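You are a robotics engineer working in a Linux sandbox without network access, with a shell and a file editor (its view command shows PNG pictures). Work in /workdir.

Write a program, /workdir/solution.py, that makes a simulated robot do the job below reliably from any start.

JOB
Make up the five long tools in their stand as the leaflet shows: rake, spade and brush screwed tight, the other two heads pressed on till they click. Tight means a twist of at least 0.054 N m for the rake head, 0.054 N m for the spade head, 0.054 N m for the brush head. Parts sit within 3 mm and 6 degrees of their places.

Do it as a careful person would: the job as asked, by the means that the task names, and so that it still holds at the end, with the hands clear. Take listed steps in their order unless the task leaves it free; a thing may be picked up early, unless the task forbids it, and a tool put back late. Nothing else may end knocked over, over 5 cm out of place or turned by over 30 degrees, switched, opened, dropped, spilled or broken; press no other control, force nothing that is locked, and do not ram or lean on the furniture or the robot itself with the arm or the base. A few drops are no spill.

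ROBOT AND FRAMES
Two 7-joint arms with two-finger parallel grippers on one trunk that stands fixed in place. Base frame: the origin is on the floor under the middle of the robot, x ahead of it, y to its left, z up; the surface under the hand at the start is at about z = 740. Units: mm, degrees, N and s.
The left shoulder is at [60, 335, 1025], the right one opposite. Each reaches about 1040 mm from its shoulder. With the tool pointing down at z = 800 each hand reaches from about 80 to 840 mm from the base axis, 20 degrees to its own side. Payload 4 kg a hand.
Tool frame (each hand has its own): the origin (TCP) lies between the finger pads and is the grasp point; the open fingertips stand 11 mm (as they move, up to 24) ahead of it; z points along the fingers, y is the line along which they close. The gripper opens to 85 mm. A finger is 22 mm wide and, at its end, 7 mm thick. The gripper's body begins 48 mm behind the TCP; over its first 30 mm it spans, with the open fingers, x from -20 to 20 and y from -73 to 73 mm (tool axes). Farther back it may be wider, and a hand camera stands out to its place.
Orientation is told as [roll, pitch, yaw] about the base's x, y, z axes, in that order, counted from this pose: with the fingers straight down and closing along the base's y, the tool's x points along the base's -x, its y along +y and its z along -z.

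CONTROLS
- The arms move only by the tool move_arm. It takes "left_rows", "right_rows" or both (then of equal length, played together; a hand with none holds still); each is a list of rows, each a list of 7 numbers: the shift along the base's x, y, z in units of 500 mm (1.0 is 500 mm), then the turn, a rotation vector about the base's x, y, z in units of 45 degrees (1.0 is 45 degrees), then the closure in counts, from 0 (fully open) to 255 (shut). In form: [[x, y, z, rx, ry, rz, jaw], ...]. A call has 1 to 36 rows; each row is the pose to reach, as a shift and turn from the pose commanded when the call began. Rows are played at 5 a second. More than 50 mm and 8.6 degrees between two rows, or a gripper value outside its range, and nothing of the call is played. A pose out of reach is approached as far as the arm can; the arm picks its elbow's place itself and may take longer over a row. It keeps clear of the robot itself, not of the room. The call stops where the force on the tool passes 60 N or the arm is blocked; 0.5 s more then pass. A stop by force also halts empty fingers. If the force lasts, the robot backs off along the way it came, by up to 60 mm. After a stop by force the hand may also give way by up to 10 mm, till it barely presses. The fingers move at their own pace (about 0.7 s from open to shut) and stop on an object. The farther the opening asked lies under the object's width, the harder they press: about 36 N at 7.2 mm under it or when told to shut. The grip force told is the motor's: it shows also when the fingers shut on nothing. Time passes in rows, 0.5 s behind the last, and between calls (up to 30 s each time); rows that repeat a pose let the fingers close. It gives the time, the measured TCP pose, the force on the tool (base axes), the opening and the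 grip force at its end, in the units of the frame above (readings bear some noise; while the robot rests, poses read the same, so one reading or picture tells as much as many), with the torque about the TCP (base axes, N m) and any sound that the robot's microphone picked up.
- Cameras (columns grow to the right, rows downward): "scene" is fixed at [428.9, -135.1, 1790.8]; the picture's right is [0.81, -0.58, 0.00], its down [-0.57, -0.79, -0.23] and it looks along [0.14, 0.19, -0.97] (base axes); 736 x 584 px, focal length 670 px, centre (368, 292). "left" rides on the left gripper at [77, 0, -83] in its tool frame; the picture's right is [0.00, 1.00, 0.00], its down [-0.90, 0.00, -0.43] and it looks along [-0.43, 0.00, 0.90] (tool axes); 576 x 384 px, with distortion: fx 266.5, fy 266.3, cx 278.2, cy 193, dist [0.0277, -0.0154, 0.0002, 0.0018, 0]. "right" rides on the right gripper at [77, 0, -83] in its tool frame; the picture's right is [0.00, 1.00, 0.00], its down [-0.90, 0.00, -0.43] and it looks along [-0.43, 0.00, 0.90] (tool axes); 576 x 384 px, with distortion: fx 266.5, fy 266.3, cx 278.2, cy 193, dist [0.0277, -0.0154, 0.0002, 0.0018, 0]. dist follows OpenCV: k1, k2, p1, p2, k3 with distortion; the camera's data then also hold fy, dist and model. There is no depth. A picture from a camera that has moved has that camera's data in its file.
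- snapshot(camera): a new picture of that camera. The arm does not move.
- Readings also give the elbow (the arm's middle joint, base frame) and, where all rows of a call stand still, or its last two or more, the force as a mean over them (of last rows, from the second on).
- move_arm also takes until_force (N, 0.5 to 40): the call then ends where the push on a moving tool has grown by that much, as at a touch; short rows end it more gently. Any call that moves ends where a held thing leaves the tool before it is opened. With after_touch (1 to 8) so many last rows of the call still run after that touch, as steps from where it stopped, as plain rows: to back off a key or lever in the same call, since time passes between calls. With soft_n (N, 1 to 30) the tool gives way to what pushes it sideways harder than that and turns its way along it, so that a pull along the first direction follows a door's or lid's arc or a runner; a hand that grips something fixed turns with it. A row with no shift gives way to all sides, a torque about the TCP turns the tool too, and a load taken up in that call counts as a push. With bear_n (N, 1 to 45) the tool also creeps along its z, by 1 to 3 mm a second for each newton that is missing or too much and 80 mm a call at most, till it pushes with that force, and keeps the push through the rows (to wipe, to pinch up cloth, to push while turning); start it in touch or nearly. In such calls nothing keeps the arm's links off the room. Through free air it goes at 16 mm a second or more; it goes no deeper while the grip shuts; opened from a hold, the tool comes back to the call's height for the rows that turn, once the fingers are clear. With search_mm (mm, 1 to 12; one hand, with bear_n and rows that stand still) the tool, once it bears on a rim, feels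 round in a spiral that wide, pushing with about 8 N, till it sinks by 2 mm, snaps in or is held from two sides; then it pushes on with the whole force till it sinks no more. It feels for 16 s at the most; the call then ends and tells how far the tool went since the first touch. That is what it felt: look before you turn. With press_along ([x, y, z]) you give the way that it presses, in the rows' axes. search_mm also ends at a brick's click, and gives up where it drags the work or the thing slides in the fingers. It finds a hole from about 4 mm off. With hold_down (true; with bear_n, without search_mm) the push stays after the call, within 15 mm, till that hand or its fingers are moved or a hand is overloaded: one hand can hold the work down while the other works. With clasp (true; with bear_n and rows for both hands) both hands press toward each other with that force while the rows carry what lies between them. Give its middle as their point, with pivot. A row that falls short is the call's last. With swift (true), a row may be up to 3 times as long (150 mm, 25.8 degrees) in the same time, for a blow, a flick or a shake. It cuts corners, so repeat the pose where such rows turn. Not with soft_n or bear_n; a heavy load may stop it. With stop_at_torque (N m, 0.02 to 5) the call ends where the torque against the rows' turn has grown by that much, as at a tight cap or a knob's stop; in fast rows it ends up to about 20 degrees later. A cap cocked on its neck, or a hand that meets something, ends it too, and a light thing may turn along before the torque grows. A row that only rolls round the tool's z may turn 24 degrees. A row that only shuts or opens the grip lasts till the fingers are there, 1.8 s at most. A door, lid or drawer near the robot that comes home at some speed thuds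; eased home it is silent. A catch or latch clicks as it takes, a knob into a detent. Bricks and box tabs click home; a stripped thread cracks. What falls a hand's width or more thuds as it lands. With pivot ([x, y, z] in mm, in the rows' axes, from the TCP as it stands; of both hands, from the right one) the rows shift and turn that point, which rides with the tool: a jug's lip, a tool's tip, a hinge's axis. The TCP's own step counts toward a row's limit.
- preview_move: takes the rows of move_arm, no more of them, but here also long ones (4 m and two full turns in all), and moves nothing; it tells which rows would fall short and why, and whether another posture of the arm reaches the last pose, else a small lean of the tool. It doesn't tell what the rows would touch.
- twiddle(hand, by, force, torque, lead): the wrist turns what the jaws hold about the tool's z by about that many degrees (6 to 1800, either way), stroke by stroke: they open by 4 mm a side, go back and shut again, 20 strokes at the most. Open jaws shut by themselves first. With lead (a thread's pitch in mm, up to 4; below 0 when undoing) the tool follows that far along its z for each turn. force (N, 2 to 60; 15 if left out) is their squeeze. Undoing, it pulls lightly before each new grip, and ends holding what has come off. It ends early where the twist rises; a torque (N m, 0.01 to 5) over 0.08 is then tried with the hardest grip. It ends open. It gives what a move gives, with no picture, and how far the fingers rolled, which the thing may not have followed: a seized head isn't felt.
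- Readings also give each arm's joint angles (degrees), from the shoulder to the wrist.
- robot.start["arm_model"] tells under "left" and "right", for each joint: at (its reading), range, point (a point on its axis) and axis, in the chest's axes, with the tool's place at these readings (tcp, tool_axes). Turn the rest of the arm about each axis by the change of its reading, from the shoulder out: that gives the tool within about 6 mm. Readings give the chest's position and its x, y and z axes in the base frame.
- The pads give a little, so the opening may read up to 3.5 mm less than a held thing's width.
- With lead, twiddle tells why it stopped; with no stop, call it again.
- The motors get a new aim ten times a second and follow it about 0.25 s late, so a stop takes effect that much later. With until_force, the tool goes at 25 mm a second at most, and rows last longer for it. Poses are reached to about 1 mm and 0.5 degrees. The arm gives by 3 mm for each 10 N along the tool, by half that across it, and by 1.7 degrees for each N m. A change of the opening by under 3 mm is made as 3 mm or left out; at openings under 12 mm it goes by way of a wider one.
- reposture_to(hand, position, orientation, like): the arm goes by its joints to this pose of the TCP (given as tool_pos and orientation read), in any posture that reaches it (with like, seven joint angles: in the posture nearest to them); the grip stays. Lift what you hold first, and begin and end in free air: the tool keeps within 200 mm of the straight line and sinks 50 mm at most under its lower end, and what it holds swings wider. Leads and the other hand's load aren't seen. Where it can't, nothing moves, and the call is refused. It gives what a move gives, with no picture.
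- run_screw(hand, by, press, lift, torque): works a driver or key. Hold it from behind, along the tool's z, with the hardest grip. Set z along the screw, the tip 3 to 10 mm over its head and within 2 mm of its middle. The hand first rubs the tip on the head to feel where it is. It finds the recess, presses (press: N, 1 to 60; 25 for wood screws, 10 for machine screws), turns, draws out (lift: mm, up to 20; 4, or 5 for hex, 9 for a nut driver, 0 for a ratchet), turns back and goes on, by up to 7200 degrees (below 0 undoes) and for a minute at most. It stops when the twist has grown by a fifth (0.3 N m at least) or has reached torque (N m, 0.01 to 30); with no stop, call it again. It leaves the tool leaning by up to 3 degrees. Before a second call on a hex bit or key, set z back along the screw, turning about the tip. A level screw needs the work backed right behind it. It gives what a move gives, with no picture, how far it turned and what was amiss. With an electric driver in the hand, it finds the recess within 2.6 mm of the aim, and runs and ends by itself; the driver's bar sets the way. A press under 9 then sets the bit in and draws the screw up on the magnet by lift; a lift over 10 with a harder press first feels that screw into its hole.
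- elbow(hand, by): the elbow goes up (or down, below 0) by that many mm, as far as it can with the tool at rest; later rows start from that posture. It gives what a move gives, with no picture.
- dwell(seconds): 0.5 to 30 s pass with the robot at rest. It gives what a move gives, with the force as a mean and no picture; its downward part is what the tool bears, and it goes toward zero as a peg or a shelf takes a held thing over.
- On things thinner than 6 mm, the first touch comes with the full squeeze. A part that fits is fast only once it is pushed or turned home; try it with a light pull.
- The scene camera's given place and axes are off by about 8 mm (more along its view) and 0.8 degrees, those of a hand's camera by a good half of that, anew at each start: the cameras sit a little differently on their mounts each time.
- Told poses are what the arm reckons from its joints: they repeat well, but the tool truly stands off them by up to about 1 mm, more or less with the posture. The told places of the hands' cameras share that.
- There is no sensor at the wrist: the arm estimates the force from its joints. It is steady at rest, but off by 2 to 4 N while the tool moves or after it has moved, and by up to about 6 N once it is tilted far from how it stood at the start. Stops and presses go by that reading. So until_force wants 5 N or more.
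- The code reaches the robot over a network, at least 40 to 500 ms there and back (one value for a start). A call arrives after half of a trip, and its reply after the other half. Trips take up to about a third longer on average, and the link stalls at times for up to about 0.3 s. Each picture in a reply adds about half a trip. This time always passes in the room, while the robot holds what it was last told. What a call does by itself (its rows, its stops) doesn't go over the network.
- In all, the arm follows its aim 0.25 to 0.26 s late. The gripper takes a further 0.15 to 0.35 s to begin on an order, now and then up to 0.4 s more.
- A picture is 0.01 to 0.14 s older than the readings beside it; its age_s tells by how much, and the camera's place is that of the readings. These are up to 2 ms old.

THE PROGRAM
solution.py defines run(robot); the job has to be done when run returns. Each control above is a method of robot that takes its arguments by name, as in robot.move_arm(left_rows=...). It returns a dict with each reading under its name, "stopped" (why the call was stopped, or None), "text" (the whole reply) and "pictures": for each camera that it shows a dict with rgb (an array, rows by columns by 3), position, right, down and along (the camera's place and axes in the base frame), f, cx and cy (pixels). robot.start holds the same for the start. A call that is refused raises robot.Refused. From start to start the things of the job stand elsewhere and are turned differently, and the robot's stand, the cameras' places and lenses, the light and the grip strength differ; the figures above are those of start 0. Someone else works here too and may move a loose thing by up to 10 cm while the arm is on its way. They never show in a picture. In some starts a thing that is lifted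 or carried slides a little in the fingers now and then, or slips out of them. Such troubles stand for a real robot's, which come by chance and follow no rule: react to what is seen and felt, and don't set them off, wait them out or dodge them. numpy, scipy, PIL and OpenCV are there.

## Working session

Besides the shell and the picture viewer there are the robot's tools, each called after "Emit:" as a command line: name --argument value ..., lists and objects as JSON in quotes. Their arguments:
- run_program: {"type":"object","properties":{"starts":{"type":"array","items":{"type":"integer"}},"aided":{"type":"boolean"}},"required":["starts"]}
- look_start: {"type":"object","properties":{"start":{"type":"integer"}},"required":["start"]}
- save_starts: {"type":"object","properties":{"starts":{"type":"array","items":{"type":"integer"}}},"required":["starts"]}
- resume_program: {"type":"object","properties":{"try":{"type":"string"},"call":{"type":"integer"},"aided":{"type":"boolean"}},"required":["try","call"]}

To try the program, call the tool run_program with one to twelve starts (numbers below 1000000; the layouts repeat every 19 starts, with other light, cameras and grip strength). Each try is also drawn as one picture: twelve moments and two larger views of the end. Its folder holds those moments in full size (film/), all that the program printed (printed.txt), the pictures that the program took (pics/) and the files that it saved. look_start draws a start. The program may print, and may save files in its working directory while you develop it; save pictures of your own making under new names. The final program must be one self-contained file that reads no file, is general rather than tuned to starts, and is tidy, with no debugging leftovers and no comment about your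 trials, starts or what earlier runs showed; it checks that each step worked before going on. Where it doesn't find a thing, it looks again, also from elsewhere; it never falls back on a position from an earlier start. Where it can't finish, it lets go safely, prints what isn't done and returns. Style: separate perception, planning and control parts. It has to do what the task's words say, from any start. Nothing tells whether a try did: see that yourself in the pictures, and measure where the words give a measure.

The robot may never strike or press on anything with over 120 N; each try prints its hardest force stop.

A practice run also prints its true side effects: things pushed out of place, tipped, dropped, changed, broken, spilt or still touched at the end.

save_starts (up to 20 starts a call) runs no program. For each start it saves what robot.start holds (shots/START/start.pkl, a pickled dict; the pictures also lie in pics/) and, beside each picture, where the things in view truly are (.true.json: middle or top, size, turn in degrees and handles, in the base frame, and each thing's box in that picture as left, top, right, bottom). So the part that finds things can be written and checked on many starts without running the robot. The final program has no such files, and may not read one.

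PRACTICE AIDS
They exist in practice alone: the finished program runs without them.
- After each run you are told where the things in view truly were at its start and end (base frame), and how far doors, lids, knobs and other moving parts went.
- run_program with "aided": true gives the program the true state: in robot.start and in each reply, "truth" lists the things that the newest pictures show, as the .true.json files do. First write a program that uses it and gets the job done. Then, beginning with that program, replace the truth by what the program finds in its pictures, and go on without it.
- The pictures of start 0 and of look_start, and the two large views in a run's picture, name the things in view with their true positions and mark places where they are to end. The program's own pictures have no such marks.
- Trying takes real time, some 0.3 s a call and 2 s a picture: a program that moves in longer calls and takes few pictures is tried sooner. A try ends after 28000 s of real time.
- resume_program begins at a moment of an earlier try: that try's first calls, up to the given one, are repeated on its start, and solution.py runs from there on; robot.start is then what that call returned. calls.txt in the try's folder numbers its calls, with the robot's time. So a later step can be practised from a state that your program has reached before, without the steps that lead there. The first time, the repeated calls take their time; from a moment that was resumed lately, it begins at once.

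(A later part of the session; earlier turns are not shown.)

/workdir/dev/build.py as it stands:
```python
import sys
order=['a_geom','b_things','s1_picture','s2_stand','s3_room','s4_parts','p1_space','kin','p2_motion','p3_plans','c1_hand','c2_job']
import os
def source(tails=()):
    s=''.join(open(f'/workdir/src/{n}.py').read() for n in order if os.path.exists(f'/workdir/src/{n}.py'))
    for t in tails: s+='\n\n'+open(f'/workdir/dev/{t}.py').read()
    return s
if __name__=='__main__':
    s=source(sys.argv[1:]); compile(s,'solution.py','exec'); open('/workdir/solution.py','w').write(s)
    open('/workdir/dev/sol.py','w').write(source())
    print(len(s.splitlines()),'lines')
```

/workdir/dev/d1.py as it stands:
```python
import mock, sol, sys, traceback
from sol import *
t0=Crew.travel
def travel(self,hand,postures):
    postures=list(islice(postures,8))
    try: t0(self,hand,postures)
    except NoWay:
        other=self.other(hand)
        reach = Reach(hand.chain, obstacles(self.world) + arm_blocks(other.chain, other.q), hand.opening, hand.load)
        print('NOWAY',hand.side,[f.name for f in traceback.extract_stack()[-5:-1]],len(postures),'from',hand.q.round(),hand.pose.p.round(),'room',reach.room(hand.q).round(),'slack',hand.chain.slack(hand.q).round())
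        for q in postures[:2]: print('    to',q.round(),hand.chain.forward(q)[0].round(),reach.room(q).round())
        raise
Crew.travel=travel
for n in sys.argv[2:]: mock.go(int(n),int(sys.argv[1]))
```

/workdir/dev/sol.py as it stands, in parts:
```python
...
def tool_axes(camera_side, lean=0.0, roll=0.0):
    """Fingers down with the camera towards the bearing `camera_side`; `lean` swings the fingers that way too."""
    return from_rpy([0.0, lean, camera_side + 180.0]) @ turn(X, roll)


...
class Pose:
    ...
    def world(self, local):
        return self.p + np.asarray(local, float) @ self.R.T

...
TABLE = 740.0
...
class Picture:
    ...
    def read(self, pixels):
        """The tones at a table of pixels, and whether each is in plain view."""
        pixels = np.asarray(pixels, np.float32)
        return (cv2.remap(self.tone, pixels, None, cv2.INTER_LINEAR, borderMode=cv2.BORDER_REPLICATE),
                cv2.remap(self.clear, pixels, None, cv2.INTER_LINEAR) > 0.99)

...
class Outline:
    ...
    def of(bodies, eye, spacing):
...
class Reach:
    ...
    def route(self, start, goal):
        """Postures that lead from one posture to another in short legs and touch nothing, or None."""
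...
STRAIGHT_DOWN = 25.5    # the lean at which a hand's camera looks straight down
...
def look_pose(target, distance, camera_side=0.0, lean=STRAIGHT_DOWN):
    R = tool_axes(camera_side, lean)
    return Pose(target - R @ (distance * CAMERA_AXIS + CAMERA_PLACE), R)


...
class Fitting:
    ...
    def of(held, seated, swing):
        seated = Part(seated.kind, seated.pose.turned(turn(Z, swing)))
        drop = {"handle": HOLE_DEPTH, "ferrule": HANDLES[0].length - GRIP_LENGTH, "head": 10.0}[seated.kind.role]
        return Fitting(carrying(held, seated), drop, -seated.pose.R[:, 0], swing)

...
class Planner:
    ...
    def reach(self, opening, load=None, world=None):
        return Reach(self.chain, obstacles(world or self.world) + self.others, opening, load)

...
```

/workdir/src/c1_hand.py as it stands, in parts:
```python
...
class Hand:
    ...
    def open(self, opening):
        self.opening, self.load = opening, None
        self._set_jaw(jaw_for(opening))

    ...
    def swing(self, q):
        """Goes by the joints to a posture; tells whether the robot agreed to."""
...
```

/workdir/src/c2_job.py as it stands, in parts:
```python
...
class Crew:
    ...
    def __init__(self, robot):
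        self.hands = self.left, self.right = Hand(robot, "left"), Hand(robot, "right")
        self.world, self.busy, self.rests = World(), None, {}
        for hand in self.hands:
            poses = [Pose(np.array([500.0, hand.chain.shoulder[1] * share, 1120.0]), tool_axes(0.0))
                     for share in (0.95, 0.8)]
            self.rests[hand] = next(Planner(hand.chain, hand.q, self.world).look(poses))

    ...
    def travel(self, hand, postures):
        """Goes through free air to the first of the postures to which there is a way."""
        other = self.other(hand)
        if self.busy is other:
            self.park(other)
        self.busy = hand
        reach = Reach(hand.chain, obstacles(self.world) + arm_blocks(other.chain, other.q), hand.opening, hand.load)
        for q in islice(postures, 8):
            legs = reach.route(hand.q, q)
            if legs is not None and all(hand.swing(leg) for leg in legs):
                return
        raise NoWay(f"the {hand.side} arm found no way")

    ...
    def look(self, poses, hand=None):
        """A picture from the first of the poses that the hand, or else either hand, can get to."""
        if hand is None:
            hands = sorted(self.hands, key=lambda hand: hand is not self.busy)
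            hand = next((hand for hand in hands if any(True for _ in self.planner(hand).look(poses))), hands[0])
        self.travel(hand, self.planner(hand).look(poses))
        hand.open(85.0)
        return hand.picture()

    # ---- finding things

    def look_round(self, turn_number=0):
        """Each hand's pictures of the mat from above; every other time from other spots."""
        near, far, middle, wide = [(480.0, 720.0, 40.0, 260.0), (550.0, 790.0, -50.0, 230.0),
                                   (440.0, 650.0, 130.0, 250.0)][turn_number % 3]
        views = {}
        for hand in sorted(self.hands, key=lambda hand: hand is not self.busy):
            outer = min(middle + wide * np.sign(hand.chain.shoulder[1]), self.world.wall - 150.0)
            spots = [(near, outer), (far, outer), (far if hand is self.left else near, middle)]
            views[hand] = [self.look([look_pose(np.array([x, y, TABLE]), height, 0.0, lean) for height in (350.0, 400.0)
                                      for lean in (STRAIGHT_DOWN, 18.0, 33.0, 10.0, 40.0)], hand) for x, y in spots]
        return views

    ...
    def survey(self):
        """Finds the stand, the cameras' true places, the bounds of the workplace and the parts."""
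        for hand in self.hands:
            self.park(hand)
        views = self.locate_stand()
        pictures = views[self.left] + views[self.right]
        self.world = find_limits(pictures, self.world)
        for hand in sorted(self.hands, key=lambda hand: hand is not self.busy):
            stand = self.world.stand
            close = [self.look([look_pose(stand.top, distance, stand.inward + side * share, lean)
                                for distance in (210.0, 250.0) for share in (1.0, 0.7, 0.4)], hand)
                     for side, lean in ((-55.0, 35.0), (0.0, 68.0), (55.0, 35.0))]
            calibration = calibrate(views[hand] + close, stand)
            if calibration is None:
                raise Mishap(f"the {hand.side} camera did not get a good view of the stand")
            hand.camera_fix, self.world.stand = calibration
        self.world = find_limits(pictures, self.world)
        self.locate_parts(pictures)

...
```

```bash
cd /workdir/src; python - <<'E'
import re
s=open('c2_job.py').read()
s=s.replace('''            poses = [Pose(np.array([500.0, hand.chain.shoulder[1] * share, 1120.0]), tool_axes(0.0))''','''            poses = [Pose(np.array([440.0, hand.chain.shoulder[1] * share, 1170.0]), tool_axes(0.0))''')
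s=s.replace('''            legs = reach.route(hand.q, q)
            if legs is not None and all(hand.swing(leg) for leg in legs):
                return
''','''            for stops in ([q], [self.rests[hand], q]):
                routes = [reach.route(start, goal) for start, goal in zip([hand.q] + stops, stops)]
                if None not in routes and all(hand.swing(leg) for leg in chain(*routes)):
                    return
''')
s=s.replace('''    # ---- finding things
''','''    def looks(self, pose_lists, hand):
        """A picture for each list of poses that the hand can get to one of."""
        pictures = []
        for poses in pose_lists:
            with suppress(NoWay):
                pictures.append(self.look(poses, hand))
        return pictures

    # ---- finding things
''')
s=s.replace('''            views[hand] = [self.look([look_pose(np.array([x, y, TABLE]), height, 0.0, lean) for height in (350.0, 400.0)
                                      for lean in (STRAIGHT_DOWN, 18.0, 33.0, 10.0, 40.0)], hand) for x, y in spots]
''','''            views[hand] = self.looks([[look_pose(np.array([x, y, TABLE]), height, 0.0, lean) for height in (350.0, 400.0)
                                       for lean in (STRAIGHT_DOWN, 18.0, 33.0, 10.0, 40.0)] for x, y in spots], hand)
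''')
s=s.replace('''            stand = self.world.stand
            close = [self.look([look_pose(stand.top, distance, stand.inward + side * share, lean)
                                for distance in (210.0, 250.0) for share in (1.0, 0.7, 0.4)], hand)
                     for side, lean in ((-55.0, 35.0), (0.0, 68.0), (55.0, 35.0))]
''','''            stand, outward = self.world.stand, np.sign(hand.chain.shoulder[1])
            close = self.looks([[look_pose(stand.top, distance, stand.inward + outward * side * share, lean)
                                 for distance in (210.0, 250.0) for share in (1.0, 0.6, 0.0)]
                                for side, lean in ((25.0, 35.0), (0.0, 68.0), (-60.0, 40.0))], hand)
''')
open('c2_job.py','w').write(s)
E
cd ../dev; python build.py; (timeout 560 python d1.py 0 0 1 2 3 4 5 6 7 8 > m0.txt 2>&1 &  timeout 560 python d1.py 0 9 10 11 12 13 14 15 16 17 18 > m1.txt 2>&1; wait); cat m0.txt m1.txt | cut -c1-420
```

```text
1880 lines
0 15 sim 1142 cpu 14 rak:r25 DOWN red:r yel:r gre:r blu:r whi:r fer:r fer:r fer:r fer:r fer:r54 rak:r scr:r60 UNREACH UNREACH UNREACH UNREACH UNREACH UNREACH UNREACH UNREACH UNREACH UNREACH UNREACH UNREACH UNREACH UNREACH UNREACH UNREACH spa:r scr:r55 bru:r scr:r55 tam:r wip:r All five tools are made up.
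1 15 sim 1103 cpu 13 red:l yel:l gre:l blu:l whi:l fer:l fer:l fer:l fer:l fer:l rak:l scr:l80 spa:l scr:l55 bru:l scr:l55 tam:r wip:r All five tools are made up.
2 15 sim 1172 cpu 15 bru:r DOWN red:l yel:l gre:l blu:l whi:l fer:l fer:l fer:l fer:l fer:l rak:l scr:l80 spa:r scr:r50 bru:r scr:r55 tam:r wip:r All five tools are made up.
3 15 sim 1177 cpu 16 red:r yel:r-5 gre:r blu:r whi:r fer:r46 fer:r fer:r fer:r fer:r46 rak:r scr:r40 UNREACH UNREACH UNREACH UNREACH UNREACH UNREACH UNREACH UNREACH UNREACH UNREACH UNREACH UNREACH UNREACH UNREACH UNREACH UNREACH UNREACH UNREACH UNREACH UNREACH UNREACH UNREACH UNREACH spa:r scr:r50 UNREACH bru:r scr:r55 UNREACH UNREACH UNREACH UNREACH UNREACH UNREACH UNREACH UNREACH UNREACH UNREACH UNREACH UNREACH UNR
4 15 sim 1445 cpu 24 wip:l DOWN red:r yel:l gre:r blu:r whi:r fer:r fer:r46 fer:r fer:r fer:r rak:r scr:r55 spa:r scr:r55 bru:r scr:r55 wip:l Setback: no hand can get at the tamper. Setback: no hand can get at the tamper. Setback: no hand can get at the tamper. Setback: no hand can get at the tamper. Setback: no hand can get at the tamper. Setback: no hand can get at the tamper. Setback: no hand can get at the tamper
5 15 sim 1184 cpu 13 rak:r DOWN red:r yel:l gre:l-5 blu:l whi:l fer:l fer:l fer:l fer:l fer:l rak:r scr:l80 spa:r-5 scr:r55 bru:r scr:r55 tam:r wip:r All five tools are made up.
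6 15 sim 1180 cpu 15 wip:r12 DOWN red:r yel:l gre:l blu:l whi:l fer:l fer:l fer:l fer:l fer:l rak:r scr:l80 spa:l-5 scr:l55 bru:l scr:l55 tam:l wip:r All five tools are made up.
7 15 sim 1133 cpu 17 red:r yel:l gre:r blu:r whi:r fer:r fer:r fer:r fer:r fer:r rak:r scr:r65 spa:r scr:r55 bru:r scr:r55 tam:r wip:r All five tools are made up.
8 15 sim 1266 cpu 19 yel:l DOWN red:r gre:r blu:r-5 whi:r yel:l12 DOWN yel:r fer:l fer:l46 fer:l fer:l fer:l rak:r scr:r35 spa:r scr:r45 bru:r scr:r55 UNREACH tam:r wip:r All five tools are made up.
9 15 sim 1447 cpu 21 red:r yel:r gre:r blu:r whi:l fer:l33 fer:l fer:l fer:l fer:l rak:r scr:r70 spa:r scr:r55 UNREACH UNREACH UNREACH UNREACH UNREACH UNREACH UNREACH bru:l scr:l55 UNREACH UNREACH UNREACH UNREACH wip:r-5 Setback: no hand can get at the tamper. Setback: no hand can get at the tamper. Setback: no hand can get at the tamper. Setback: no hand can get at the tamper. Setback: no hand can get at the tamper.
NOWAY right ['look', 'travel', 'travel', 'park'] 1 from [  75.   80.   21.   55.   95.   66. -140.] [625. 262. 917.] room 47.0 slack 35.0
    to [ 2.  9.  0. 73. -0. 97. -1.] [ 440. -319. 1170.] 157.0
NOWAY left ['screw', 'screw', 'inspect', 'look'] 8 from [ 2.  9.  0. 73. -0. 97. -1.] [ 440.  319. 1170.] room 147.0 slack 20.0
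    to [ 15.  34.   0. 138. -18. -54.   3.] [601. 261. 919.] -81.0
    to [  2.  35. -17. 138. -24. -58.  14.] [601. 261. 919.] -81.0
10 15 sim 1298 cpu 17 fer:l25 DOWN fer:l25 DOWN spa:r25 DOWN red:r yel:l gre:l blu:l whi:l fer:l fer:l fer:l fer:l fer:l rak:r-5 scr:l80 Setback: the right arm found no way. scr:l80 spa:r scr:r45 UNREACH UNREACH UNREACH UNREACH UNREACH UNREACH UNREACH UNREACH UNREACH UNREACH UNREACH UNREACH UNREACH UNREACH UNREACH UNREACH UNREACH UNREACH UNREACH UNREACH UNREACH UNREACH UNREACH UNREACH bru:r scr:r55 tam:r wip:r All fi
NOWAY right ['<genexpr>', 'make_up', 'pick', 'pick'] 1 from [  67.   69.    0.   41.   68.   64. -100.] [604. 282. 919.] room 30.0 slack 39.0
    to [ 34.  61.  -0.  42.  -5.  88. -26.] [552.  44. 856.] 90.0
11 15 sim 1364 cpu 25 yel:l DOWN tam:r12 DOWN wip:l25 DOWN red:r-19 gre:r Setback: the right arm found no way. gre:l blu:l whi:l yel:l12 DOWN yel:r-5 fer:l fer:l fer:l fer:l fer:l rak:r scr:l80 spa:r-5 scr:r40 UNREACH UNREACH UNREACH UNREACH UNREACH UNREACH UNREACH UNREACH UNREACH UNREACH UNREACH UNREACH bru:r scr:r50 tam:r wip:l-5 All five tools are made up.
12 15 sim 1462 cpu 25 red:r yel:l gre:l blu:l whi:l fer:l33 fer:l fer:l fer:l fer:l rak:l scr:l80 spa:r scr:r55 bru:r scr:r55 tam:r Setback: no hand can get at the wiper. Setback: no hand can get at the wiper. Setback: no hand can get at the wiper. Setback: no hand can get at the wiper. Setback: no hand can get at the wiper. Setback: no hand can get at the wiper. Setback: no hand can get at the wiper. Setback: no han
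13 15 sim 1156 cpu 13 rak:l DOWN red:l yel:l gre:l blu:l whi:l fer:l fer:l fer:l fer:l fer:l rak:l scr:l65 UNREACH UNREACH spa:l scr:l55 bru:r scr:r55 tam:r wip:r All five tools are made up.
NOWAY right ['<genexpr>', 'make_up', 'inspect', 'look'] 8 from [  40.   72.  125.  -83.  -46.  101. -125.] [591. 169. 917.] room 37.0 slack -85.0
    to [  66.   52.    0.   81.   82.   56. -126.] [558. 173. 919.] 70.0
    to [  73.   53.   13.   82.   74.   48. -124.] [558. 173. 919.] 70.0
NOWAY right ['locate_stand', 'look_round', 'looks', 'look'] 8 from [  40.   72.  125.  -83.  -46.  101. -125.] [591. 169. 917.] room 37.0 slack -85.0
    to [ 24.   3.   0. 123.  19.  32. -37.] [ 446. -220.  982.] 158.0
    to [ 93.   4.  75. 124.   8.  30. -25.] [ 446. -220.  982.] 158.0
NOWAY right ['locate_stand', 'look_round', 'looks', 'look'] 8 from [  40.   72.  125.  -83.  -46.  101. -125.] [591. 169. 917.] room 37.0 slack -85.0
    to [ 12.  31.  -0.  82.   8.  42. -17.] [ 686. -220.  982.] 143.0
    to [23. 31. 17. 83. -7. 42. -6.] [ 686. -220.  982.] 142.0
NOWAY right ['locate_stand', 'look_round', 'looks', 'look'] 8 from [  40.   72.  125.  -83.  -46.  101. -125.] [591. 169. 917.] room 37.0 slack -85.0
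    to [ 55.  24.   0.  94.  27.  50. -71.] [446.  40. 982.] 149.0
    to [ 70.  24.  21.  95.  15.  47. -61.] [446.  40. 982.] 148.0
NOWAY right ['look', 'travel', 'travel', 'park'] 1 from [  40.   72.  125.  -83.  -46.  101. -125.] [591. 169. 917.] room 37.0 slack -85.0
    to [ 2.  9.  0. 73. -0. 97. -1.] [ 440. -319. 1170.] 157.0
NOWAY left ['locate_stand', 'look_round', 'looks', 'look'] 8 from [ 2.  9.  0. 73. -0. 97. -1.] [ 440.  319. 1170.] room 133.0 slack 20.0
    to [  7.   0.   1. 126.   6.  29. -11.] [446. 300. 982.] -11.0
    to [-68.   8. -80. 124.  25.  31. -29.] [446. 300. 982.] -11.0
NOWAY right ['look', 'travel', 'travel', 'park'] 1 from [  40.   72.  125.  -83.  -46.  101. -125.] [591. 169. 917.] room 37.0 slack -85.0
    to [ 2.  9.  0. 73. -0. 97. -1.] [ 440. -319. 1170.] 157.0
NOWAY left ['locate_stand', 'look_round', 'looks', 'look'] 8 from [ 2.  9.  0. 73. -0. 97. -1.] [ 440.  319. 1170.] room 133.0 slack 20.0
    to [ 3. 30. -0. 85.  2. 40. -5.] [686. 300. 982.] 63.0
    to [ 15.  30.  18.  85. -13.  41.   7.] [686. 300. 982.] 63.0
NOWAY right ['look', 'travel', 'travel', 'park'] 1 from [  40.   72.  125.  -83.  -46.  101. -125.] [591. 169. 917.] room 37.0 slack -85.0
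    to [ 2.  9.  0. 73. -0. 97. -1.] [ 440. -319. 1170.] 157.0
NOWAY left ['locate_stand', 'look_round', 'looks', 'look'] 8 from [ 2.  9.  0. 73. -0. 97. -1.] [ 440.  319. 1170.] room 133.0 slack 20.0
    to [ 30.  40.  -0.  66.  16.  53. -38.] [686.  40. 982.] 62.0
    to [ 37.  40.  14.  66.   4.  52. -30.] [686.  40. 982.] 62.0
NOWAY right ['persist', 'take_stock', 'inspect', 'look'] 8 from [  40.   72.  125.  -83.  -46.  101. -125.] [591. 169. 917.] room 37.0 slack -85.0
    to [  66.   52.    0.   81.   82.   56. -126.] [558. 173. 919.] 70.0
    to [  73.   53.   13.   82.   74.   48. -124.] [558. 173. 919.] 70.0
NOWAY right ['locate_stand', 'look_round', 'looks', 'look'] 8 from [  40.   72.  125.  -83.  -46.  101. -125.] [591. 169. 917.] room 37.0 slack -85.0
    to [ 24.   3.   0. 123.  19.  32. -37.] [ 446. -220.  982.] 158.0
    to [ 93.   4.  75. 124.   8.  30. -25.] [ 446. -220.  982.] 158.0
NOWAY right ['locate_stand', 'look_round', 'looks', 'look'] 8 from [  40.   72.  125.  -83.  -46.  101. -125.] [591. 169. 917.] room 37.0 slack -85.0
    to [ 12.  31.  -0.  82.   8.  42. -17.] [ 686. -220.  982.] 143.0
    to [23. 31. 17. 83. -7. 42. -6.] [ 686. -220.  982.] 142.0
NOWAY right ['locate_stand', 'look_round', 'looks', 'look'] 8 from [  40.   72.  125.  -83.  -46.  101. -125.] [591. 169. 917.] room 37.0 slack -85.0
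    to [ 55.  24.   0.  94.  27.  50. -71.] [446.  40. 982.] 149.0
    to [ 70.  24.  21.  95.  15.  47. -61.] [446.  40. 982.] 148.0
NOWAY right ['look', 'travel', 'travel', 'park'] 1 from [  40.   72.  125.  -83.  -46.  101. -125.] [591. 169. 917.] room 37.0 slack -85.0
    to [ 2.  9.  0. 73. -0. 97. -1.] [ 440. -319. 1170.] 157.0
NOWAY left ['locate_stand', 'look_round', 'looks', 'look'] 8 from [ 2.  9.  0. 73. -0. 97. -1.] [ 440.  319. 1170.] room 133.0 slack 20.0
    to [  7.   0.   1. 126.   6.  29. -11.] [446. 300. 982.] -11.0
    to [-68.   8. -80. 124.  25.  31. -29.] [446. 300. 982.] -11.0
NOWAY right ['look', 'travel', 'travel', 'park'] 1 from [  40.   72.  125.  -83.  -46.  101. -125.] [591. 169. 917.] room 37.0 slack -85.0
    to [ 2.  9.  0. 73. -0. 97. -1.] [ 440. -319. 1170.] 157.0
NOWAY left ['locate_stand', 'look_round', 'looks', 'look'] 8 from [ 2.  9.  0. 73. -0. 97. -1.] [ 440.  319. 1170.] room 133.0 slack 20.0
    to [ 3. 30. -0. 85.  2. 40. -5.] [686. 300. 982.] 63.0
    to [ 15.  30.  18.  85. -13.  41.   7.] [686. 300. 982.] 63.0
NOWAY right ['look', 'travel', 'travel', 'park'] 1 from [  40.   72.  125.  -83.  -46.  101. -125.] [591. 169. 917.] room 37.0 slack -85.0
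    to [ 2.  9.  0. 73. -0. 97. -1.] [ 440. -319. 1170.] 157.0
NOWAY left ['locate_stand', 'look_round', 'looks', 'look'] 8 from [ 2.  9.  0. 73. -0. 97. -1.] [ 440.  319. 1170.] room 133.0 slack 20.0
    to [ 30.  40.  -0.  66.  16.  53. -38.] [686.  40. 982.] 62.0
    to [ 37.  40.  14.  66.   4.  52. -30.] [686.  40. 982.] 62.0
NOWAY right ['persist', 'take_stock', 'inspect', 'look'] 8 from [  40.   72.  125.  -83.  -46.  101. -125.] [591. 169. 917.] room 37.0 slack -85.0
    to [  66.   52.    0.   81.   82.   56. -126.] [558. 173. 919.] 70.0
    to [  73.   53.   13.   82.   74.   48. -124.] [558. 173. 919.] 70.0
NOWAY right ['locate_stand', 'look_round', 'looks', 'look'] 8 from [  40.   72.  125.  -83.  -46.  101. -125.] [591. 169. 917.] room 37.0 slack -85.0
    to [ 24.   3.   0. 123.  19.  32. -37.] [ 446. -220.  982.] 158.0
    to [ 93.   4.  75. 124.   8.  30. -25.] [ 446. -220.  982.] 158.0
NOWAY right ['locate_stand', 'look_round', 'looks', 'look'] 8 from [  40.   72.  125.  -83.  -46.  101. -125.] [591. 169. 917.] room 37.0 slack -85.0
    to [ 12.  31.  -0.  82.   8.  42. -17.] [ 686. -220.  982.] 143.0
    to [23. 31. 17. 83. -7. 42. -6.] [ 686. -220.  982.] 142.0
NOWAY right ['locate_stand', 'look_round', 'looks', 'look'] 8 from [  40.   72.  125.  -83.  -46.  101. -125.] [591. 169. 917.] room 37.0 slack -85.0
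    to [ 55.  24.   0.  94.  27.  50. -71.] [446.  40. 982.] 149.0
    to [ 70.  24.  21.  95.  15.  47. -61.] [446.  40. 982.] 148.0
NOWAY right ['look', 'travel', 'travel', 'park'] 1 from [  40.   72.  125.  -83.  -46.  101. -125.] [591. 169. 917.] room 37.0 slack -85.0
    to [ 2.  9.  0. 73. -0. 97. -1.] [ 440. -319. 1170.] 157.0
NOWAY left ['locate_stand', 'look_round', 'looks', 'look'] 8 from [ 2.  9.  0. 73. -0. 97. -1.] [ 440.  319. 1170.] room 133.0 slack 20.0
    to [  7.   0.   1. 126.   6.  29. -11.] [446. 300. 982.] -11.0
    to [-68.   8. -80. 124.  25.  31. -29.] [446. 300. 982.] -11.0
NOWAY right ['look', 'travel', 'travel', 'park'] 1 from [  40.   72.  125.  -83.  -46.  101. -125.] [591. 169. 917.] room 37.0 slack -85.0
    to [ 2.  9.  0. 73. -0. 97. -1.] [ 440. -319. 1170.] 157.0
NOWAY left ['locate_stand', 'look_round', 'looks', 'look'] 8 from [ 2.  9.  0. 73. -0. 97. -1.] [ 440.  319. 1170.] room 133.0 slack 20.0
    to [ 3. 30. -0. 85.  2. 40. -5.] [686. 300. 982.] 63.0
    to [ 15.  30.  18.  85. -13.  41.   7.] [686. 300. 982.] 63.0
NOWAY right ['look', 'travel', 'travel', 'park'] 1 from [  40.   72.  125.  -83.  -46.  101. -125.] [591. 169. 917.] room 37.0 slack -85.0
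    to [ 2.  9.  0. 73. -0. 97. -1.] [ 440. -319. 1170.] 157.0
NOWAY left ['locate_stand', 'look_round', 'looks', 'look'] 8 from [ 2.  9.  0. 73. -0. 97. -1.] [ 440.  319. 1170.] room 133.0 slack 20.0
    to [ 30.  40.  -0.  66.  16.  53. -38.] [686.  40. 982.] 62.0
    to [ 37.  40.  14.  66.   4.  52. -30.] [686.  40. 982.] 62.0
NOWAY right ['persist', 'take_stock', 'inspect', 'look'] 8 from [  40.   72.  125.  -83.  -46.  101. -125.] [591. 169. 917.] room 37.0 slack -85.0
    to [  66.   52.    0.   81.   82.   56. -126.] [558. 173. 919.] 70.0
    to [  73.   53.   13.   82.   74.   48. -124.] [558. 173. 919.] 70.0
NOWAY right ['locate_stand', 'look_round', 'looks', 'look'] 8 from [  40.   72.  125.  -83.  -46.  101. -125.] [591. 169. 917.] room 37.0 slack -85.0
    to [ 24.   3.   0. 123.  19.  32. -37.] [ 446. -220.  982.] 158.0
    to [ 93.   4.  75. 124.   8.  30. -25.] [ 446. -220.  982.] 158.0
NOWAY right ['locate_stand', 'look_round', 'looks', 'look'] 8 from [  40.   72.  125.  -83.  -46.  101. -125.] [591. 169. 917.] room 37.0 slack -85.0
    to [ 12.  31.  -0.  82.   8.  42. -17.] [ 686. -220.  982.] 143.0
    to [23. 31. 17. 83. -7. 42. -6.] [ 686. -220.  982.] 142.0
NOWAY right ['locate_stand', 'look_round', 'looks', 'look'] 8 from [  40.   72.  125.  -83.  -46.  101. -125.] [591. 169. 917.] room 37.0 slack -85.0
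    to [ 55.  24.   0.  94.  27.  50. -71.] [446.  40. 982.] 149.0
    to [ 70.  24.  21.  95.  15.  47. -61.] [446.  40. 982.] 148.0
NOWAY right ['look', 'travel', 'travel', 'park'] 1 from [  40.   72.  125.  -83.  -46.  101. -125.] [591. 169. 917.] room 37.0 slack -85.0
    to [ 2.  9.  0. 73. -0. 97. -1.] [ 440. -319. 1170.] 157.0
NOWAY left ['locate_stand', 'look_round', 'looks', 'look'] 8 from [ 2.  9.  0. 73. -0. 97. -1.] [ 440.  319. 1170.] room 133.0 slack 20.0
    to [  7.   0.   1. 126.   6.  29. -11.] [446. 300. 982.] -11.0
    to [-68.   8. -80. 124.  25.  31. -29.] [446. 300. 982.] -11.0
NOWAY right ['look', 'travel', 'travel', 'park'] 1 from [  40.   72.  125.  -83.  -46.  101. -125.] [591. 169. 917.] room 37.0 slack -85.0
    to [ 2.  9.  0. 73. -0. 97. -1.] [ 440. -319. 1170.] 157.0
NOWAY left ['locate_stand', 'look_round', 'looks', 'look'] 8 from [ 2.  9.  0. 73. -0. 97. -1.] [ 440.  319. 1170.] room 133.0 slack 20.0
    to [ 3. 30. -0. 85.  2. 40. -5.] [686. 300. 982.] 63.0
    to [ 15.  30.  18.  85. -13.  41.   7.] [686. 300. 982.] 63.0
NOWAY right ['look', 'travel', 'travel', 'park'] 1 from [  40.   72.  125.  -83.  -46.  101. -125.] [591. 169. 917.] room 37.0 slack -85.0
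    to [ 2.  9.  0. 73. -0. 97. -1.] [ 440. -319. 1170.] 157.0
NOWAY left ['locate_stand', 'look_round', 'looks', 'look'] 8 from [ 2.  9.  0. 73. -0. 97. -1.] [ 440.  319. 1170.] room 133.0 slack 20.0
    to [ 30.  40.  -0.  66.  16.  53. -38.] [686.  40. 982.] 62.0
    to [ 37.  40.  14.  66.   4.  52. -30.] [686.  40. 982.] 62.0
NOWAY right ['persist', 'take_stock', 'inspect', 'look'] 8 from [  40.   72.  125.  -83.  -46.  101. -125.] [591. 169. 917.] room 37.0 slack -85.0
< truncated lines 132-134 >
... 8 from [  40.   72.  125.  -83.  -46.  101. -125.] [591. 169. 917.] room 37.0 slack -85.0
    to [ 24.   3.   0. 123.  19.  32. -37.] [ 446. -220.  982.] 158.0
    to [ 93.   4.  75. 124.   8.  30. -25.] [ 446. -220.  982.] 158.0
NOWAY right ['locate_stand', 'look_round', 'looks', 'look'] 8 from [  40.   72.  125.  -83.  -46.  101. -125.] [591. 169. 917.] room 37.0 slack -85.0
    to [ 12.  31.  -0.  82.   8.  42. -17.] [ 686. -220.  982.] 143.0
    to [23. 31. 17. 83. -7. 42. -6.] [ 686. -220.  982.] 142.0
NOWAY right ['locate_stand', 'look_round', 'looks', 'look'] 8 from [  40.   72.  125.  -83.  -46.  101. -125.] [591. 169. 917.] room 37.0 slack -85.0
    to [ 55.  24.   0.  94.  27.  50. -71.] [446.  40. 982.] 149.0
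    to [ 70.  24.  21.  95.  15.  47. -61.] [446.  40. 982.] 148.0
NOWAY right ['look', 'travel', 'travel', 'park'] 1 from [  40.   72.  125.  -83.  -46.  101. -125.] [591. 169. 917.] room 37.0 slack -85.0
    to [ 2.  9.  0. 73. -0. 97. -1.] [ 440. -319. 1170.] 157.0
NOWAY left ['locate_stand', 'look_round', 'looks', 'look'] 8 from [ 2.  9.  0. 73. -0. 97. -1.] [ 440.  319. 1170.] room 133.0 slack 20.0
    to [  7.   0.   1. 126.   6.  29. -11.] [446. 300. 982.] -11.0
    to [-68.   8. -80. 124.  25.  31. -29.] [446. 300. 982.] -11.0
NOWAY right ['look', 'travel', 'travel', 'park'] 1 from [  40.   72.  125.  -83.  -46.  101. -125.] [591. 169. 917.] room 37.0 slack -85.0
    to [ 2.  9.  0. 73. -0. 97. -1.] [ 440. -319. 1170.] 157.0
NOWAY left ['locate_stand', 'look_round', 'looks', 'look'] 8 from [ 2.  9.  0. 73. -0. 97. -1.] [ 440.  319. 1170.] room 133.0 slack 20.0
    to [ 3. 30. -0. 85.  2. 40. -5.] [686. 300. 982.] 63.0
    to [ 15.  30.  18.  85. -13.  41.   7.] [686. 300. 982.] 63.0
NOWAY right ['look', 'travel', 'travel', 'park'] 1 from [  40.   72.  125.  -83.  -46.  101. -125.] [591. 169. 917.] room 37.0 slack -85.0
    to [ 2.  9.  0. 73. -0. 97. -1.] [ 440. -319. 1170.] 157.0
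NOWAY left ['locate_stand', 'look_round', 'looks', 'look'] 8 from [ 2.  9.  0. 73. -0. 97. -1.] [ 440.  319. 1170.] room 133.0 slack 20.0
    to [ 30.  40.  -0.  66.  16.  53. -38.] [686.  40. 982.] 62.0
    to [ 37.  40.  14.  66.   4.  52. -30.] [686.  40. 982.] 62.0
NOWAY right ['persist', 'take_stock', 'inspect', 'look'] 8 from [  40.   72.  125.  -83.  -46.  101. -125.] [591. 169. 917.] room 37.0 slack -85.0
    to [  66.   52.    0.   81.   82.   56. -126.] [558. 173. 919.] 70.0
    to [  73.   53.   13.   82.   74.   48. -124.] [558. 173. 919.] 70.0
NOWAY right ['locate_stand', 'look_round', 'looks', 'look'] 8 from [  40.   72.  125.  -83.  -46.  101. -125.] [591. 169. 917.] room 37.0 slack -85.0
    to [ 24.   3.   0. 123.  19.  32. -37.] [ 446. -220.  982.] 158.0
    to [ 93.   4.  75. 124.   8.  30. -25.] [ 446. -220.  982.] 158.0
NOWAY right ['locate_stand', 'look_round', 'looks', 'look'] 8 from [  40.   72.  125.  -83.  -46.  101. -125.] [591. 169. 917.] room 37.0 slack -85.0
    to [ 12.  31.  -0.  82.   8.  42. -17.] [ 686. -220.  982.] 143.0
    to [23. 31. 17. 83. -7. 42. -6.] [ 686. -220.  982.] 142.0
NOWAY right ['locate_stand', 'look_round', 'looks', 'look'] 8 from [  40.   72.  125.  -83.  -46.  101. -125.] [591. 169. 917.] room 37.0 slack -85.0
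    to [ 55.  24.   0.  94.  27.  50. -71.] [446.  40. 982.] 149.0
    to [ 70.  24.  21.  95.  15.  47. -61.] [446.  40. 982.] 148.0
NOWAY right ['look', 'travel', 'travel', 'park'] 1 from [  40.   72.  125.  -83.  -46.  101. -125.] [591. 169. 917.] room 37.0 slack -85.0
    to [ 2.  9.  0. 73. -0. 97. -1.] [ 440. -319. 1170.] 157.0
NOWAY left ['locate_stand', 'look_round', 'looks', 'look'] 8 from [ 2.  9.  0. 73. -0. 97. -1.] [ 440.  319. 1170.] room 133.0 slack 20.0
    to [  7.   0.   1. 126.   6.  29. -11.] [446. 300. 982.] -11.0
    to [-68.   8. -80. 124.  25.  31. -29.] [446. 300. 982.] -11.0
NOWAY right ['look', 'travel', 'travel', 'park'] 1 from [  40.   72.  125.  -83.  -46.  101. -125.] [591. 169. 917.] room 37.0 slack -85.0
    to [ 2.  9.  0. 73. -0. 97. -1.] [ 440. -319. 1170.] 157.0
NOWAY left ['locate_stand', 'look_round', 'looks', 'look'] 8 from [ 2.  9.  0. 73. -0. 97. -1.] [ 440.  319. 1170.] room 133.0 slack 20.0
    to [ 3. 30. -0. 85.  2. 40. -5.] [686. 300. 982.] 63.0
    to [ 15.  30.  18.  85. -13.  41.   7.] [686. 300. 982.] 63.0
NOWAY right ['look', 'travel', 'travel', 'park'] 1 from [  40.   72.  125.  -83.  -46.  101. -125.] [591. 169. 917.] room 37.0 slack -85.0
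    to [ 2.  9.  0. 73. -0. 97. -1.] [ 440. -319. 1170.] 157.0
NOWAY left ['locate_stand', 'look_round', 'looks', 'look'] 8 from [ 2.  9.  0. 73. -0. 97. -1.] [ 440.  319. 1170.] room 133.0 slack 20.0
    to [ 30.  40.  -0.  66.  16.  53. -38.] [686.  40. 982.] 62.0
    to [ 37.  40.  14.  66.   4.  52. -30.] [686.  40. 982.] 62.0
NOWAY right ['persist', 'take_stock', 'inspect', 'look'] 8 from [  40.   72.  125.  -83.  -46.  101. -125.] [591. 169. 917.] room 37.0 slack -85.0
    to [  66.   52.    0.   81.   82.   56. -126.] [558. 173. 919.] 70.0
    to [  73.   53.   13.   82.   74.   48. -124.] [558. 173. 919.] 70.0
NOWAY right ['locate_stand', 'look_round', 'looks', 'look'] 8 from [  40.   72.  125.  -83.  -46.  101. -125.] [591. 169. 917.] room 37.0 slack -85.0
    to [ 24.   3.   0. 123.  19.  32. -37.] [ 446. -220.  982.] 158.0
    to [ 93.   4.  75. 124.   8.  30. -25.] [ 446. -220.  982.] 158.0
NOWAY right ['locate_stand', 'look_round', 'looks', 'look'] 8 from [  40.   72.  125.  -83.  -46.  101. -125.] [591. 169. 917.] room 37.0 slack -85.0
    to [ 12.  31.  -0.  82.   8.  42. -17.] [ 686. -220.  982.] 143.0
    to [23. 31. 17. 83. -7. 42. -6.] [ 686. -220.  982.] 142.0
NOWAY right ['locate_stand', 'look_round', 'looks', 'look'] 8 from [  40.   72.  125.  -83.  -46.  101. -125.] [591. 169. 917.] room 37.0 slack -85.0
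    to [ 55.  24.   0.  94.  27.  50. -71.] [446.  40. 982.] 149.0
    to [ 70.  24.  21.  95.  15.  47. -61.] [446.  40. 982.] 148.0
NOWAY right ['look', 'travel', 'travel', 'park'] 1 from [  40.   72.  125.  -83.  -46.  101. -125.] [591. 169. 917.] room 37.0 slack -85.0
    to [ 2.  9.  0. 73. -0. 97. -1.] [ 440. -319. 1170.] 157.0
NOWAY left ['locate_stand', 'look_round', 'looks', 'look'] 8 from [ 2.  9.  0. 73. -0. 97. -1.] [ 440.  319. 1170.] room 133.0 slack 20.0
    to [  7.   0.   1. 126.   6.  29. -11.] [446. 300. 982.] -11.0
    to [-68.   8. -80. 124.  25.  31. -29.] [446. 300. 982.] -11.0
NOWAY right ['look', 'travel', 'travel', 'park'] 1 from [  40.   72.  125.  -83.  -46.  101. -125.] [591. 169. 917.] room 37.0 slack -85.0
    to [ 2.  9.  0. 73. -0. 97. -1.] [ 440. -319. 1170.] 157.0
NOWAY left ['locate_stand', 'look_round', 'looks', 'look'] 8 from [ 2.  9.  0. 73. -0. 97. -1.] [ 440.  319. 1170.] room 133.0 slack 20.0
    to [ 3. 30. -0. 85.  2. 40. -5.] [686. 300. 982.] 63.0
    to [ 15.  30.  18.  85. -13.  41.   7.] [686. 300. 982.] 63.0
NOWAY right ['look', 'travel', 'travel', 'park'] 1 from [  40.   72.  125.  -83.  -46.  101. -125.] [591. 169. 917.] room 37.0 slack -85.0
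    to [ 2.  9.  0. 73. -0. 97. -1.] [ 440. -319. 1170.] 157.0
NOWAY left ['locate_stand', 'look_round', 'looks', 'look'] 8 from [ 2.  9.  0. 73. -0. 97. -1.] [ 440.  319. 1170.] room 133.0 slack 20.0
    to [ 30.  40.  -0.  66.  16.  53. -38.] [686.  40. 982.] 62.0
    to [ 37.  40.  14.  66.   4.  52. -30.] [686.  40. 982.] 62.0
NOWAY right ['persist', 'take_stock', 'inspect', 'look'] 8 from [  40.   72.  125.  -83.  -46.  101. -125.] [591. 169. 917.] room 37.0 slack -85.0
    to [  66.   52.    0.   81.   82.   56. -126.] [558. 173. 919.] 70.0
    to [  73.   53.   13.   82.   74.   48. -124.] [558. 173. 919.] 70.0
NOWAY right ['locate_stand', 'look_round', 'looks', 'look'] 8 from [  40.   72.  125.  -83.  -46.  101. -125.] [591. 169. 917.] room 37.0 slack -85.0
    to [ 24.   3.   0. 123.  19.  32. -37.] [ 446. -220.  982.] 158.0
    to [ 93.   4.  75. 124.   8.  30. -25.] [ 446. -220.  982.] 158.0
NOWAY right ['locate_stand', 'look_round', 'looks', 'look'] 8 from [  40.   72.  125.  -83.  -46.  101. -125.] [591. 169. 917.] room 37.0 slack -85.0
    to [ 12.  31.  -0.  82.   8.  42. -17.] [ 686. -220.  982.] 143.0
    to [23. 31. 17. 83. -7. 42. -6.] [ 686. -220.  982.] 142.0
NOWAY right ['locate_stand', 'look_round', 'looks', 'look'] 8 from [  40.   72.  125.  -83.  -46.  101. -125.] [591. 169. 917.] room 37.0 slack -85.0
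    to [ 55.  24.   0.  94.  27.  50. -71.] [446.  40. 982.] 149.0
    to [ 70.  24.  21.  95.  15.  47. -61.] [446.  40. 982.] 148.0
NOWAY right ['look', 'travel', 'travel', 'park'] 1 from [  40.   72.  125.  -83.  -46.  101. -125.] [591. 169. 917.] room 37.0 slack -85.0
    to [ 2.  9.  0. 73. -0. 97. -1.] [ 440. -319. 1170.] 157.0
NOWAY left ['locate_stand', 'look_round', 'looks', 'look'] 8 from [ 2.  9.  0. 73. -0. 97. -1.] [ 440.  319. 1170.] room 133.0 slack 20.0
    to [  7.   0.   1. 126.   6.  29. -11.] [446. 300. 982.] -11.0
    to [-68.   8. -80. 124.  25.  31. -29.] [446. 300. 982.] -11.0
NOWAY right ['look', 'travel', 'travel', 'park'] 1 from [  40.   72.  125.  -83.  -46.  101. -125.] [591. 169. 917.] room 37.0 slack -85.0
    to [ 2.  9.  0. 73. -0. 97. -1.] [ 440. -319. 1170.] 157.0
NOWAY left ['locate_stand', 'look_round', 'looks', 'look'] 8 from [ 2.  9.  0. 73. -0. 97. -1.] [ 440.  319. 1170.] room 133.0 slack 20.0
    to [ 3. 30. -0. 85.  2. 40. -5.] [686. 300. 982.] 63.0
    to [ 15.  30.  18.  85. -13.  41.   7.] [686. 300. 982.] 63.0
NOWAY right ['look', 'travel', 'travel', 'park'] 1 from [  40.   72.  125.  -83.  -46.  101. -125.] [591. 169. 917.] room 37.0 slack -85.0
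    to [ 2.  9.  0. 73. -0. 97. -1.] [ 440. -319. 1170.] 157.0
NOWAY left ['locate_stand', 'look_round', 'looks', 'look'] 8 from [ 2.  9.  0. 73. -0. 97. -1.] [ 440.  319. 1170.] room 133.0 slack 20.0
    to [ 30.  40.  -0.  66.  16.  53. -38.] [686.  40. 982.] 62.0
    to [ 37.  40.  14.  66.   4.  52. -30.] [686.  40. 982.] 62.0
NOWAY right ['persist', 'take_stock', 'inspect', 'look'] 8 from [  40.   72.  125.  -83.  -46.  101. -125.] [591. 169. 917.] room 37.0 slack -85.0
    to [  66.   52.    0.   81.   82.   56. -126.] [558. 173. 919.] 70.0
    to [  73.   53.   13.   82.   74.   48. -124.] [558. 173. 919.] 70.0
NOWAY right ['locate_stand', 'look_round', 'looks', 'look'] 8 from [  40.   72.  125.  -83.  -46.  101. -125.] [591. 169. 917.] room 37.0 slack -85.0
    to [ 24.   3.   0. 123.  19.  32. -37.] [ 446. -220.  982.] 158.0
    to [ 93.   4.  75. 124.   8.  30. -25.] [ 446. -220.  982.] 158.0
NOWAY right ['locate_stand', 'look_round', 'looks', 'look'] 8 from [  40.   72.  125.  -83.  -46.  101. -125.] [591. 169. 917.] room 37.0 slack -85.0
    to [ 12.  31.  -0.  82.   8.  42. -17.] [ 686. -220.  982.] 143.0
    to [23. 31. 17. 83. -7. 42. -6.] [ 686. -220.  982.] 142.0
NOWAY right ['locate_stand', 'look_round', 'looks', 'look'] 8 from [  40.   72.  125.  -83.  -46.  101. -125.] [591. 169. 917.] room 37.0 slack -85.0
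    to [ 55.  24.   0.  94.  27.  50. -71.] [446.  40. 982.] 149.0
    to [ 70.  24.  21.  95.  15.  47. -61.] [446.  40. 982.] 148.0
NOWAY right ['look', 'travel', 'travel', 'park'] 1 from [  40.   72.  125.  -83.  -46.  101. -125.] [591. 169. 917.] room 37.0 slack -85.0
    to [ 2.  9.  0. 73. -0. 97. -1.] [ 440. -319. 1170.] 157.0
NOWAY left ['locate_stand', 'look_round', 'looks', 'look'] 8 from [ 2.  9.  0. 73. -0. 97. -1.] [ 440.  319. 1170.] room 133.0 slack 20.0
    to [  7.   0.   1. 126.   6.  29. -11.] [446. 300. 982.] -11.0
    to [-68.   8. -80. 124.  25.  31. -29.] [446. 300. 982.] -11.0
NOWAY right ['look', 'travel', 'travel', 'park'] 1 from [  40.   72.  125.  -83.  -46.  101. -125.] [591. 169. 917.] room 37.0 slack -85.0
    to [ 2.  9.  0. 73. -0. 97. -1.] [ 440. -319. 1170.] 157.0
NOWAY left ['locate_stand', 'look_round', 'looks', 'look'] 8 from [ 2.  9.  0. 73. -0. 97. -1.] [ 440.  319. 1170.] room 133.0 slack 20.0
    to [ 3. 30. -0. 85.  2. 40. -5.] [686. 300. 982.] 63.0
    to [ 15.  30.  18.  85. -13.  41.   7.] [686. 300. 982.] 63.0
NOWAY right ['look', 'travel', 'travel', 'park'] 1 from [  40.   72.  125.  -83.  -46.  101. -125.] [591. 169. 917.] room 37.0 slack -85.0
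    to [ 2.  9.  0. 73. -0. 97. -1.] [ 440. -319. 1170.] 157.0
NOWAY left ['locate_stand', 'look_round', 'looks', 'look'] 8 from [ 2.  9.  0. 73. -0. 97. -1.] [ 440.  319. 1170.] room 133.0 slack 20.0
    to [ 30.  40.  -0.  66.  16.  53. -38.] [686.  40. 982.] 62.0
    to [ 37.  40.  14.  66.   4.  52. -30.] [686.  40. 982.] 62.0
NOWAY right ['persist', 'take_stock', 'inspect', 'look'] 8 from [  40.   72.  125.  -83.  -46.  101. -125.] [591. 169. 917.] room 37.0 slack -85.0
    to [  66.   52.    0.   81.   82.   56. -126.] [558. 173. 919.] 70.0
    to [  73.   53.   13.   82.   74.   48. -124.] [558. 173. 919.] 70.0
NOWAY right ['park', 'travel', 'travel', 'park'] 1 from [  40.   72.  125.  -83.  -46.  101. -125.] [591. 169. 917.] room 37.0 slack -85.0
    to [ 2.  9.  0. 73. -0. 97. -1.] [ 440. -319. 1170.] 157.0
NOWAY left ['go', 'run', 'finish', 'park'] 1 from [ 2.  9.  0. 73. -0. 97. -1.] [ 440.  319. 1170.] room 133.0 slack 20.0
    to [ 2.  9.  0. 73. -0. 97. -1.] [ 440.  319. 1170.] 133.0
NOWAY right ['go', 'run', 'finish', 'park'] 1 from [  40.   72.  125.  -83.  -46.  101. -125.] [591. 169. 917.] room 37.0 slack -85.0
    to [ 2.  9.  0. 73. -0. 97. -1.] [ 440. -319. 1170.] 157.0
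14 15 sim 678 cpu 75 red:r yel:r-5 gre:r blu:r whi:r fer:l fer:l fer:l fer:l fer:l rak:r scr:r55 UNREACH UNREACH UNREACH UNREACH UNREACH UNREACH UNREACH UNREACH UNREACH UNREACH UNREACH UNREACH UNREACH UNREACH UNREACH UNREACH UNREACH UNREACH UNREACH UNREACH UNREACH UNREACH UNREACH Setback: the right arm found no way. Setback: the right arm found no way. Setback: the right arm found no way. Setback: the right arm found
15 15 sim 1141 cpu 17 rak:r12 DOWN red:r yel:r gre:r blu:r whi:r fer:r46 fer:r fer:r fer:r fer:r rak:r scr:l80 spa:l scr:l55 bru:r scr:r55 UNREACH UNREACH UNREACH UNREACH UNREACH UNREACH UNREACH UNREACH UNREACH UNREACH UNREACH UNREACH UNREACH tam:r wip:r All five tools are made up.
16 15 sim 1133 cpu 16 red:r yel:r gre:r blu:r whi:r fer:r fer:r46 fer:r fer:r fer:r rak:r scr:r60 UNREACH UNREACH UNREACH UNREACH UNREACH UNREACH UNREACH UNREACH UNREACH UNREACH UNREACH UNREACH UNREACH UNREACH UNREACH UNREACH spa:r scr:r55 bru:r scr:r55 tam:r wip:r All five tools are made up.
17 15 sim 1118 cpu 13 red:l yel:l gre:l blu:l whi:l fer:l fer:l fer:l fer:l fer:l rak:r scr:r60 UNREACH UNREACH UNREACH UNREACH UNREACH UNREACH UNREACH UNREACH UNREACH UNREACH UNREACH UNREACH UNREACH UNREACH UNREACH UNREACH spa:r scr:r55 UNREACH bru:r scr:r55 UNREACH UNREACH UNREACH UNREACH UNREACH UNREACH UNREACH UNREACH UNREACH UNREACH tam:r wip:r All five tools are made up.
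18 15 sim 1137 cpu 13 red:r yel:l gre:l blu:l whi:l fer:l46 fer:l fer:l fer:l fer:l rak:r scr:r50 UNREACH spa:r scr:r55 UNREACH UNREACH UNREACH bru:r scr:r55 tam:r-19 wip:r All five tools are made up.
```

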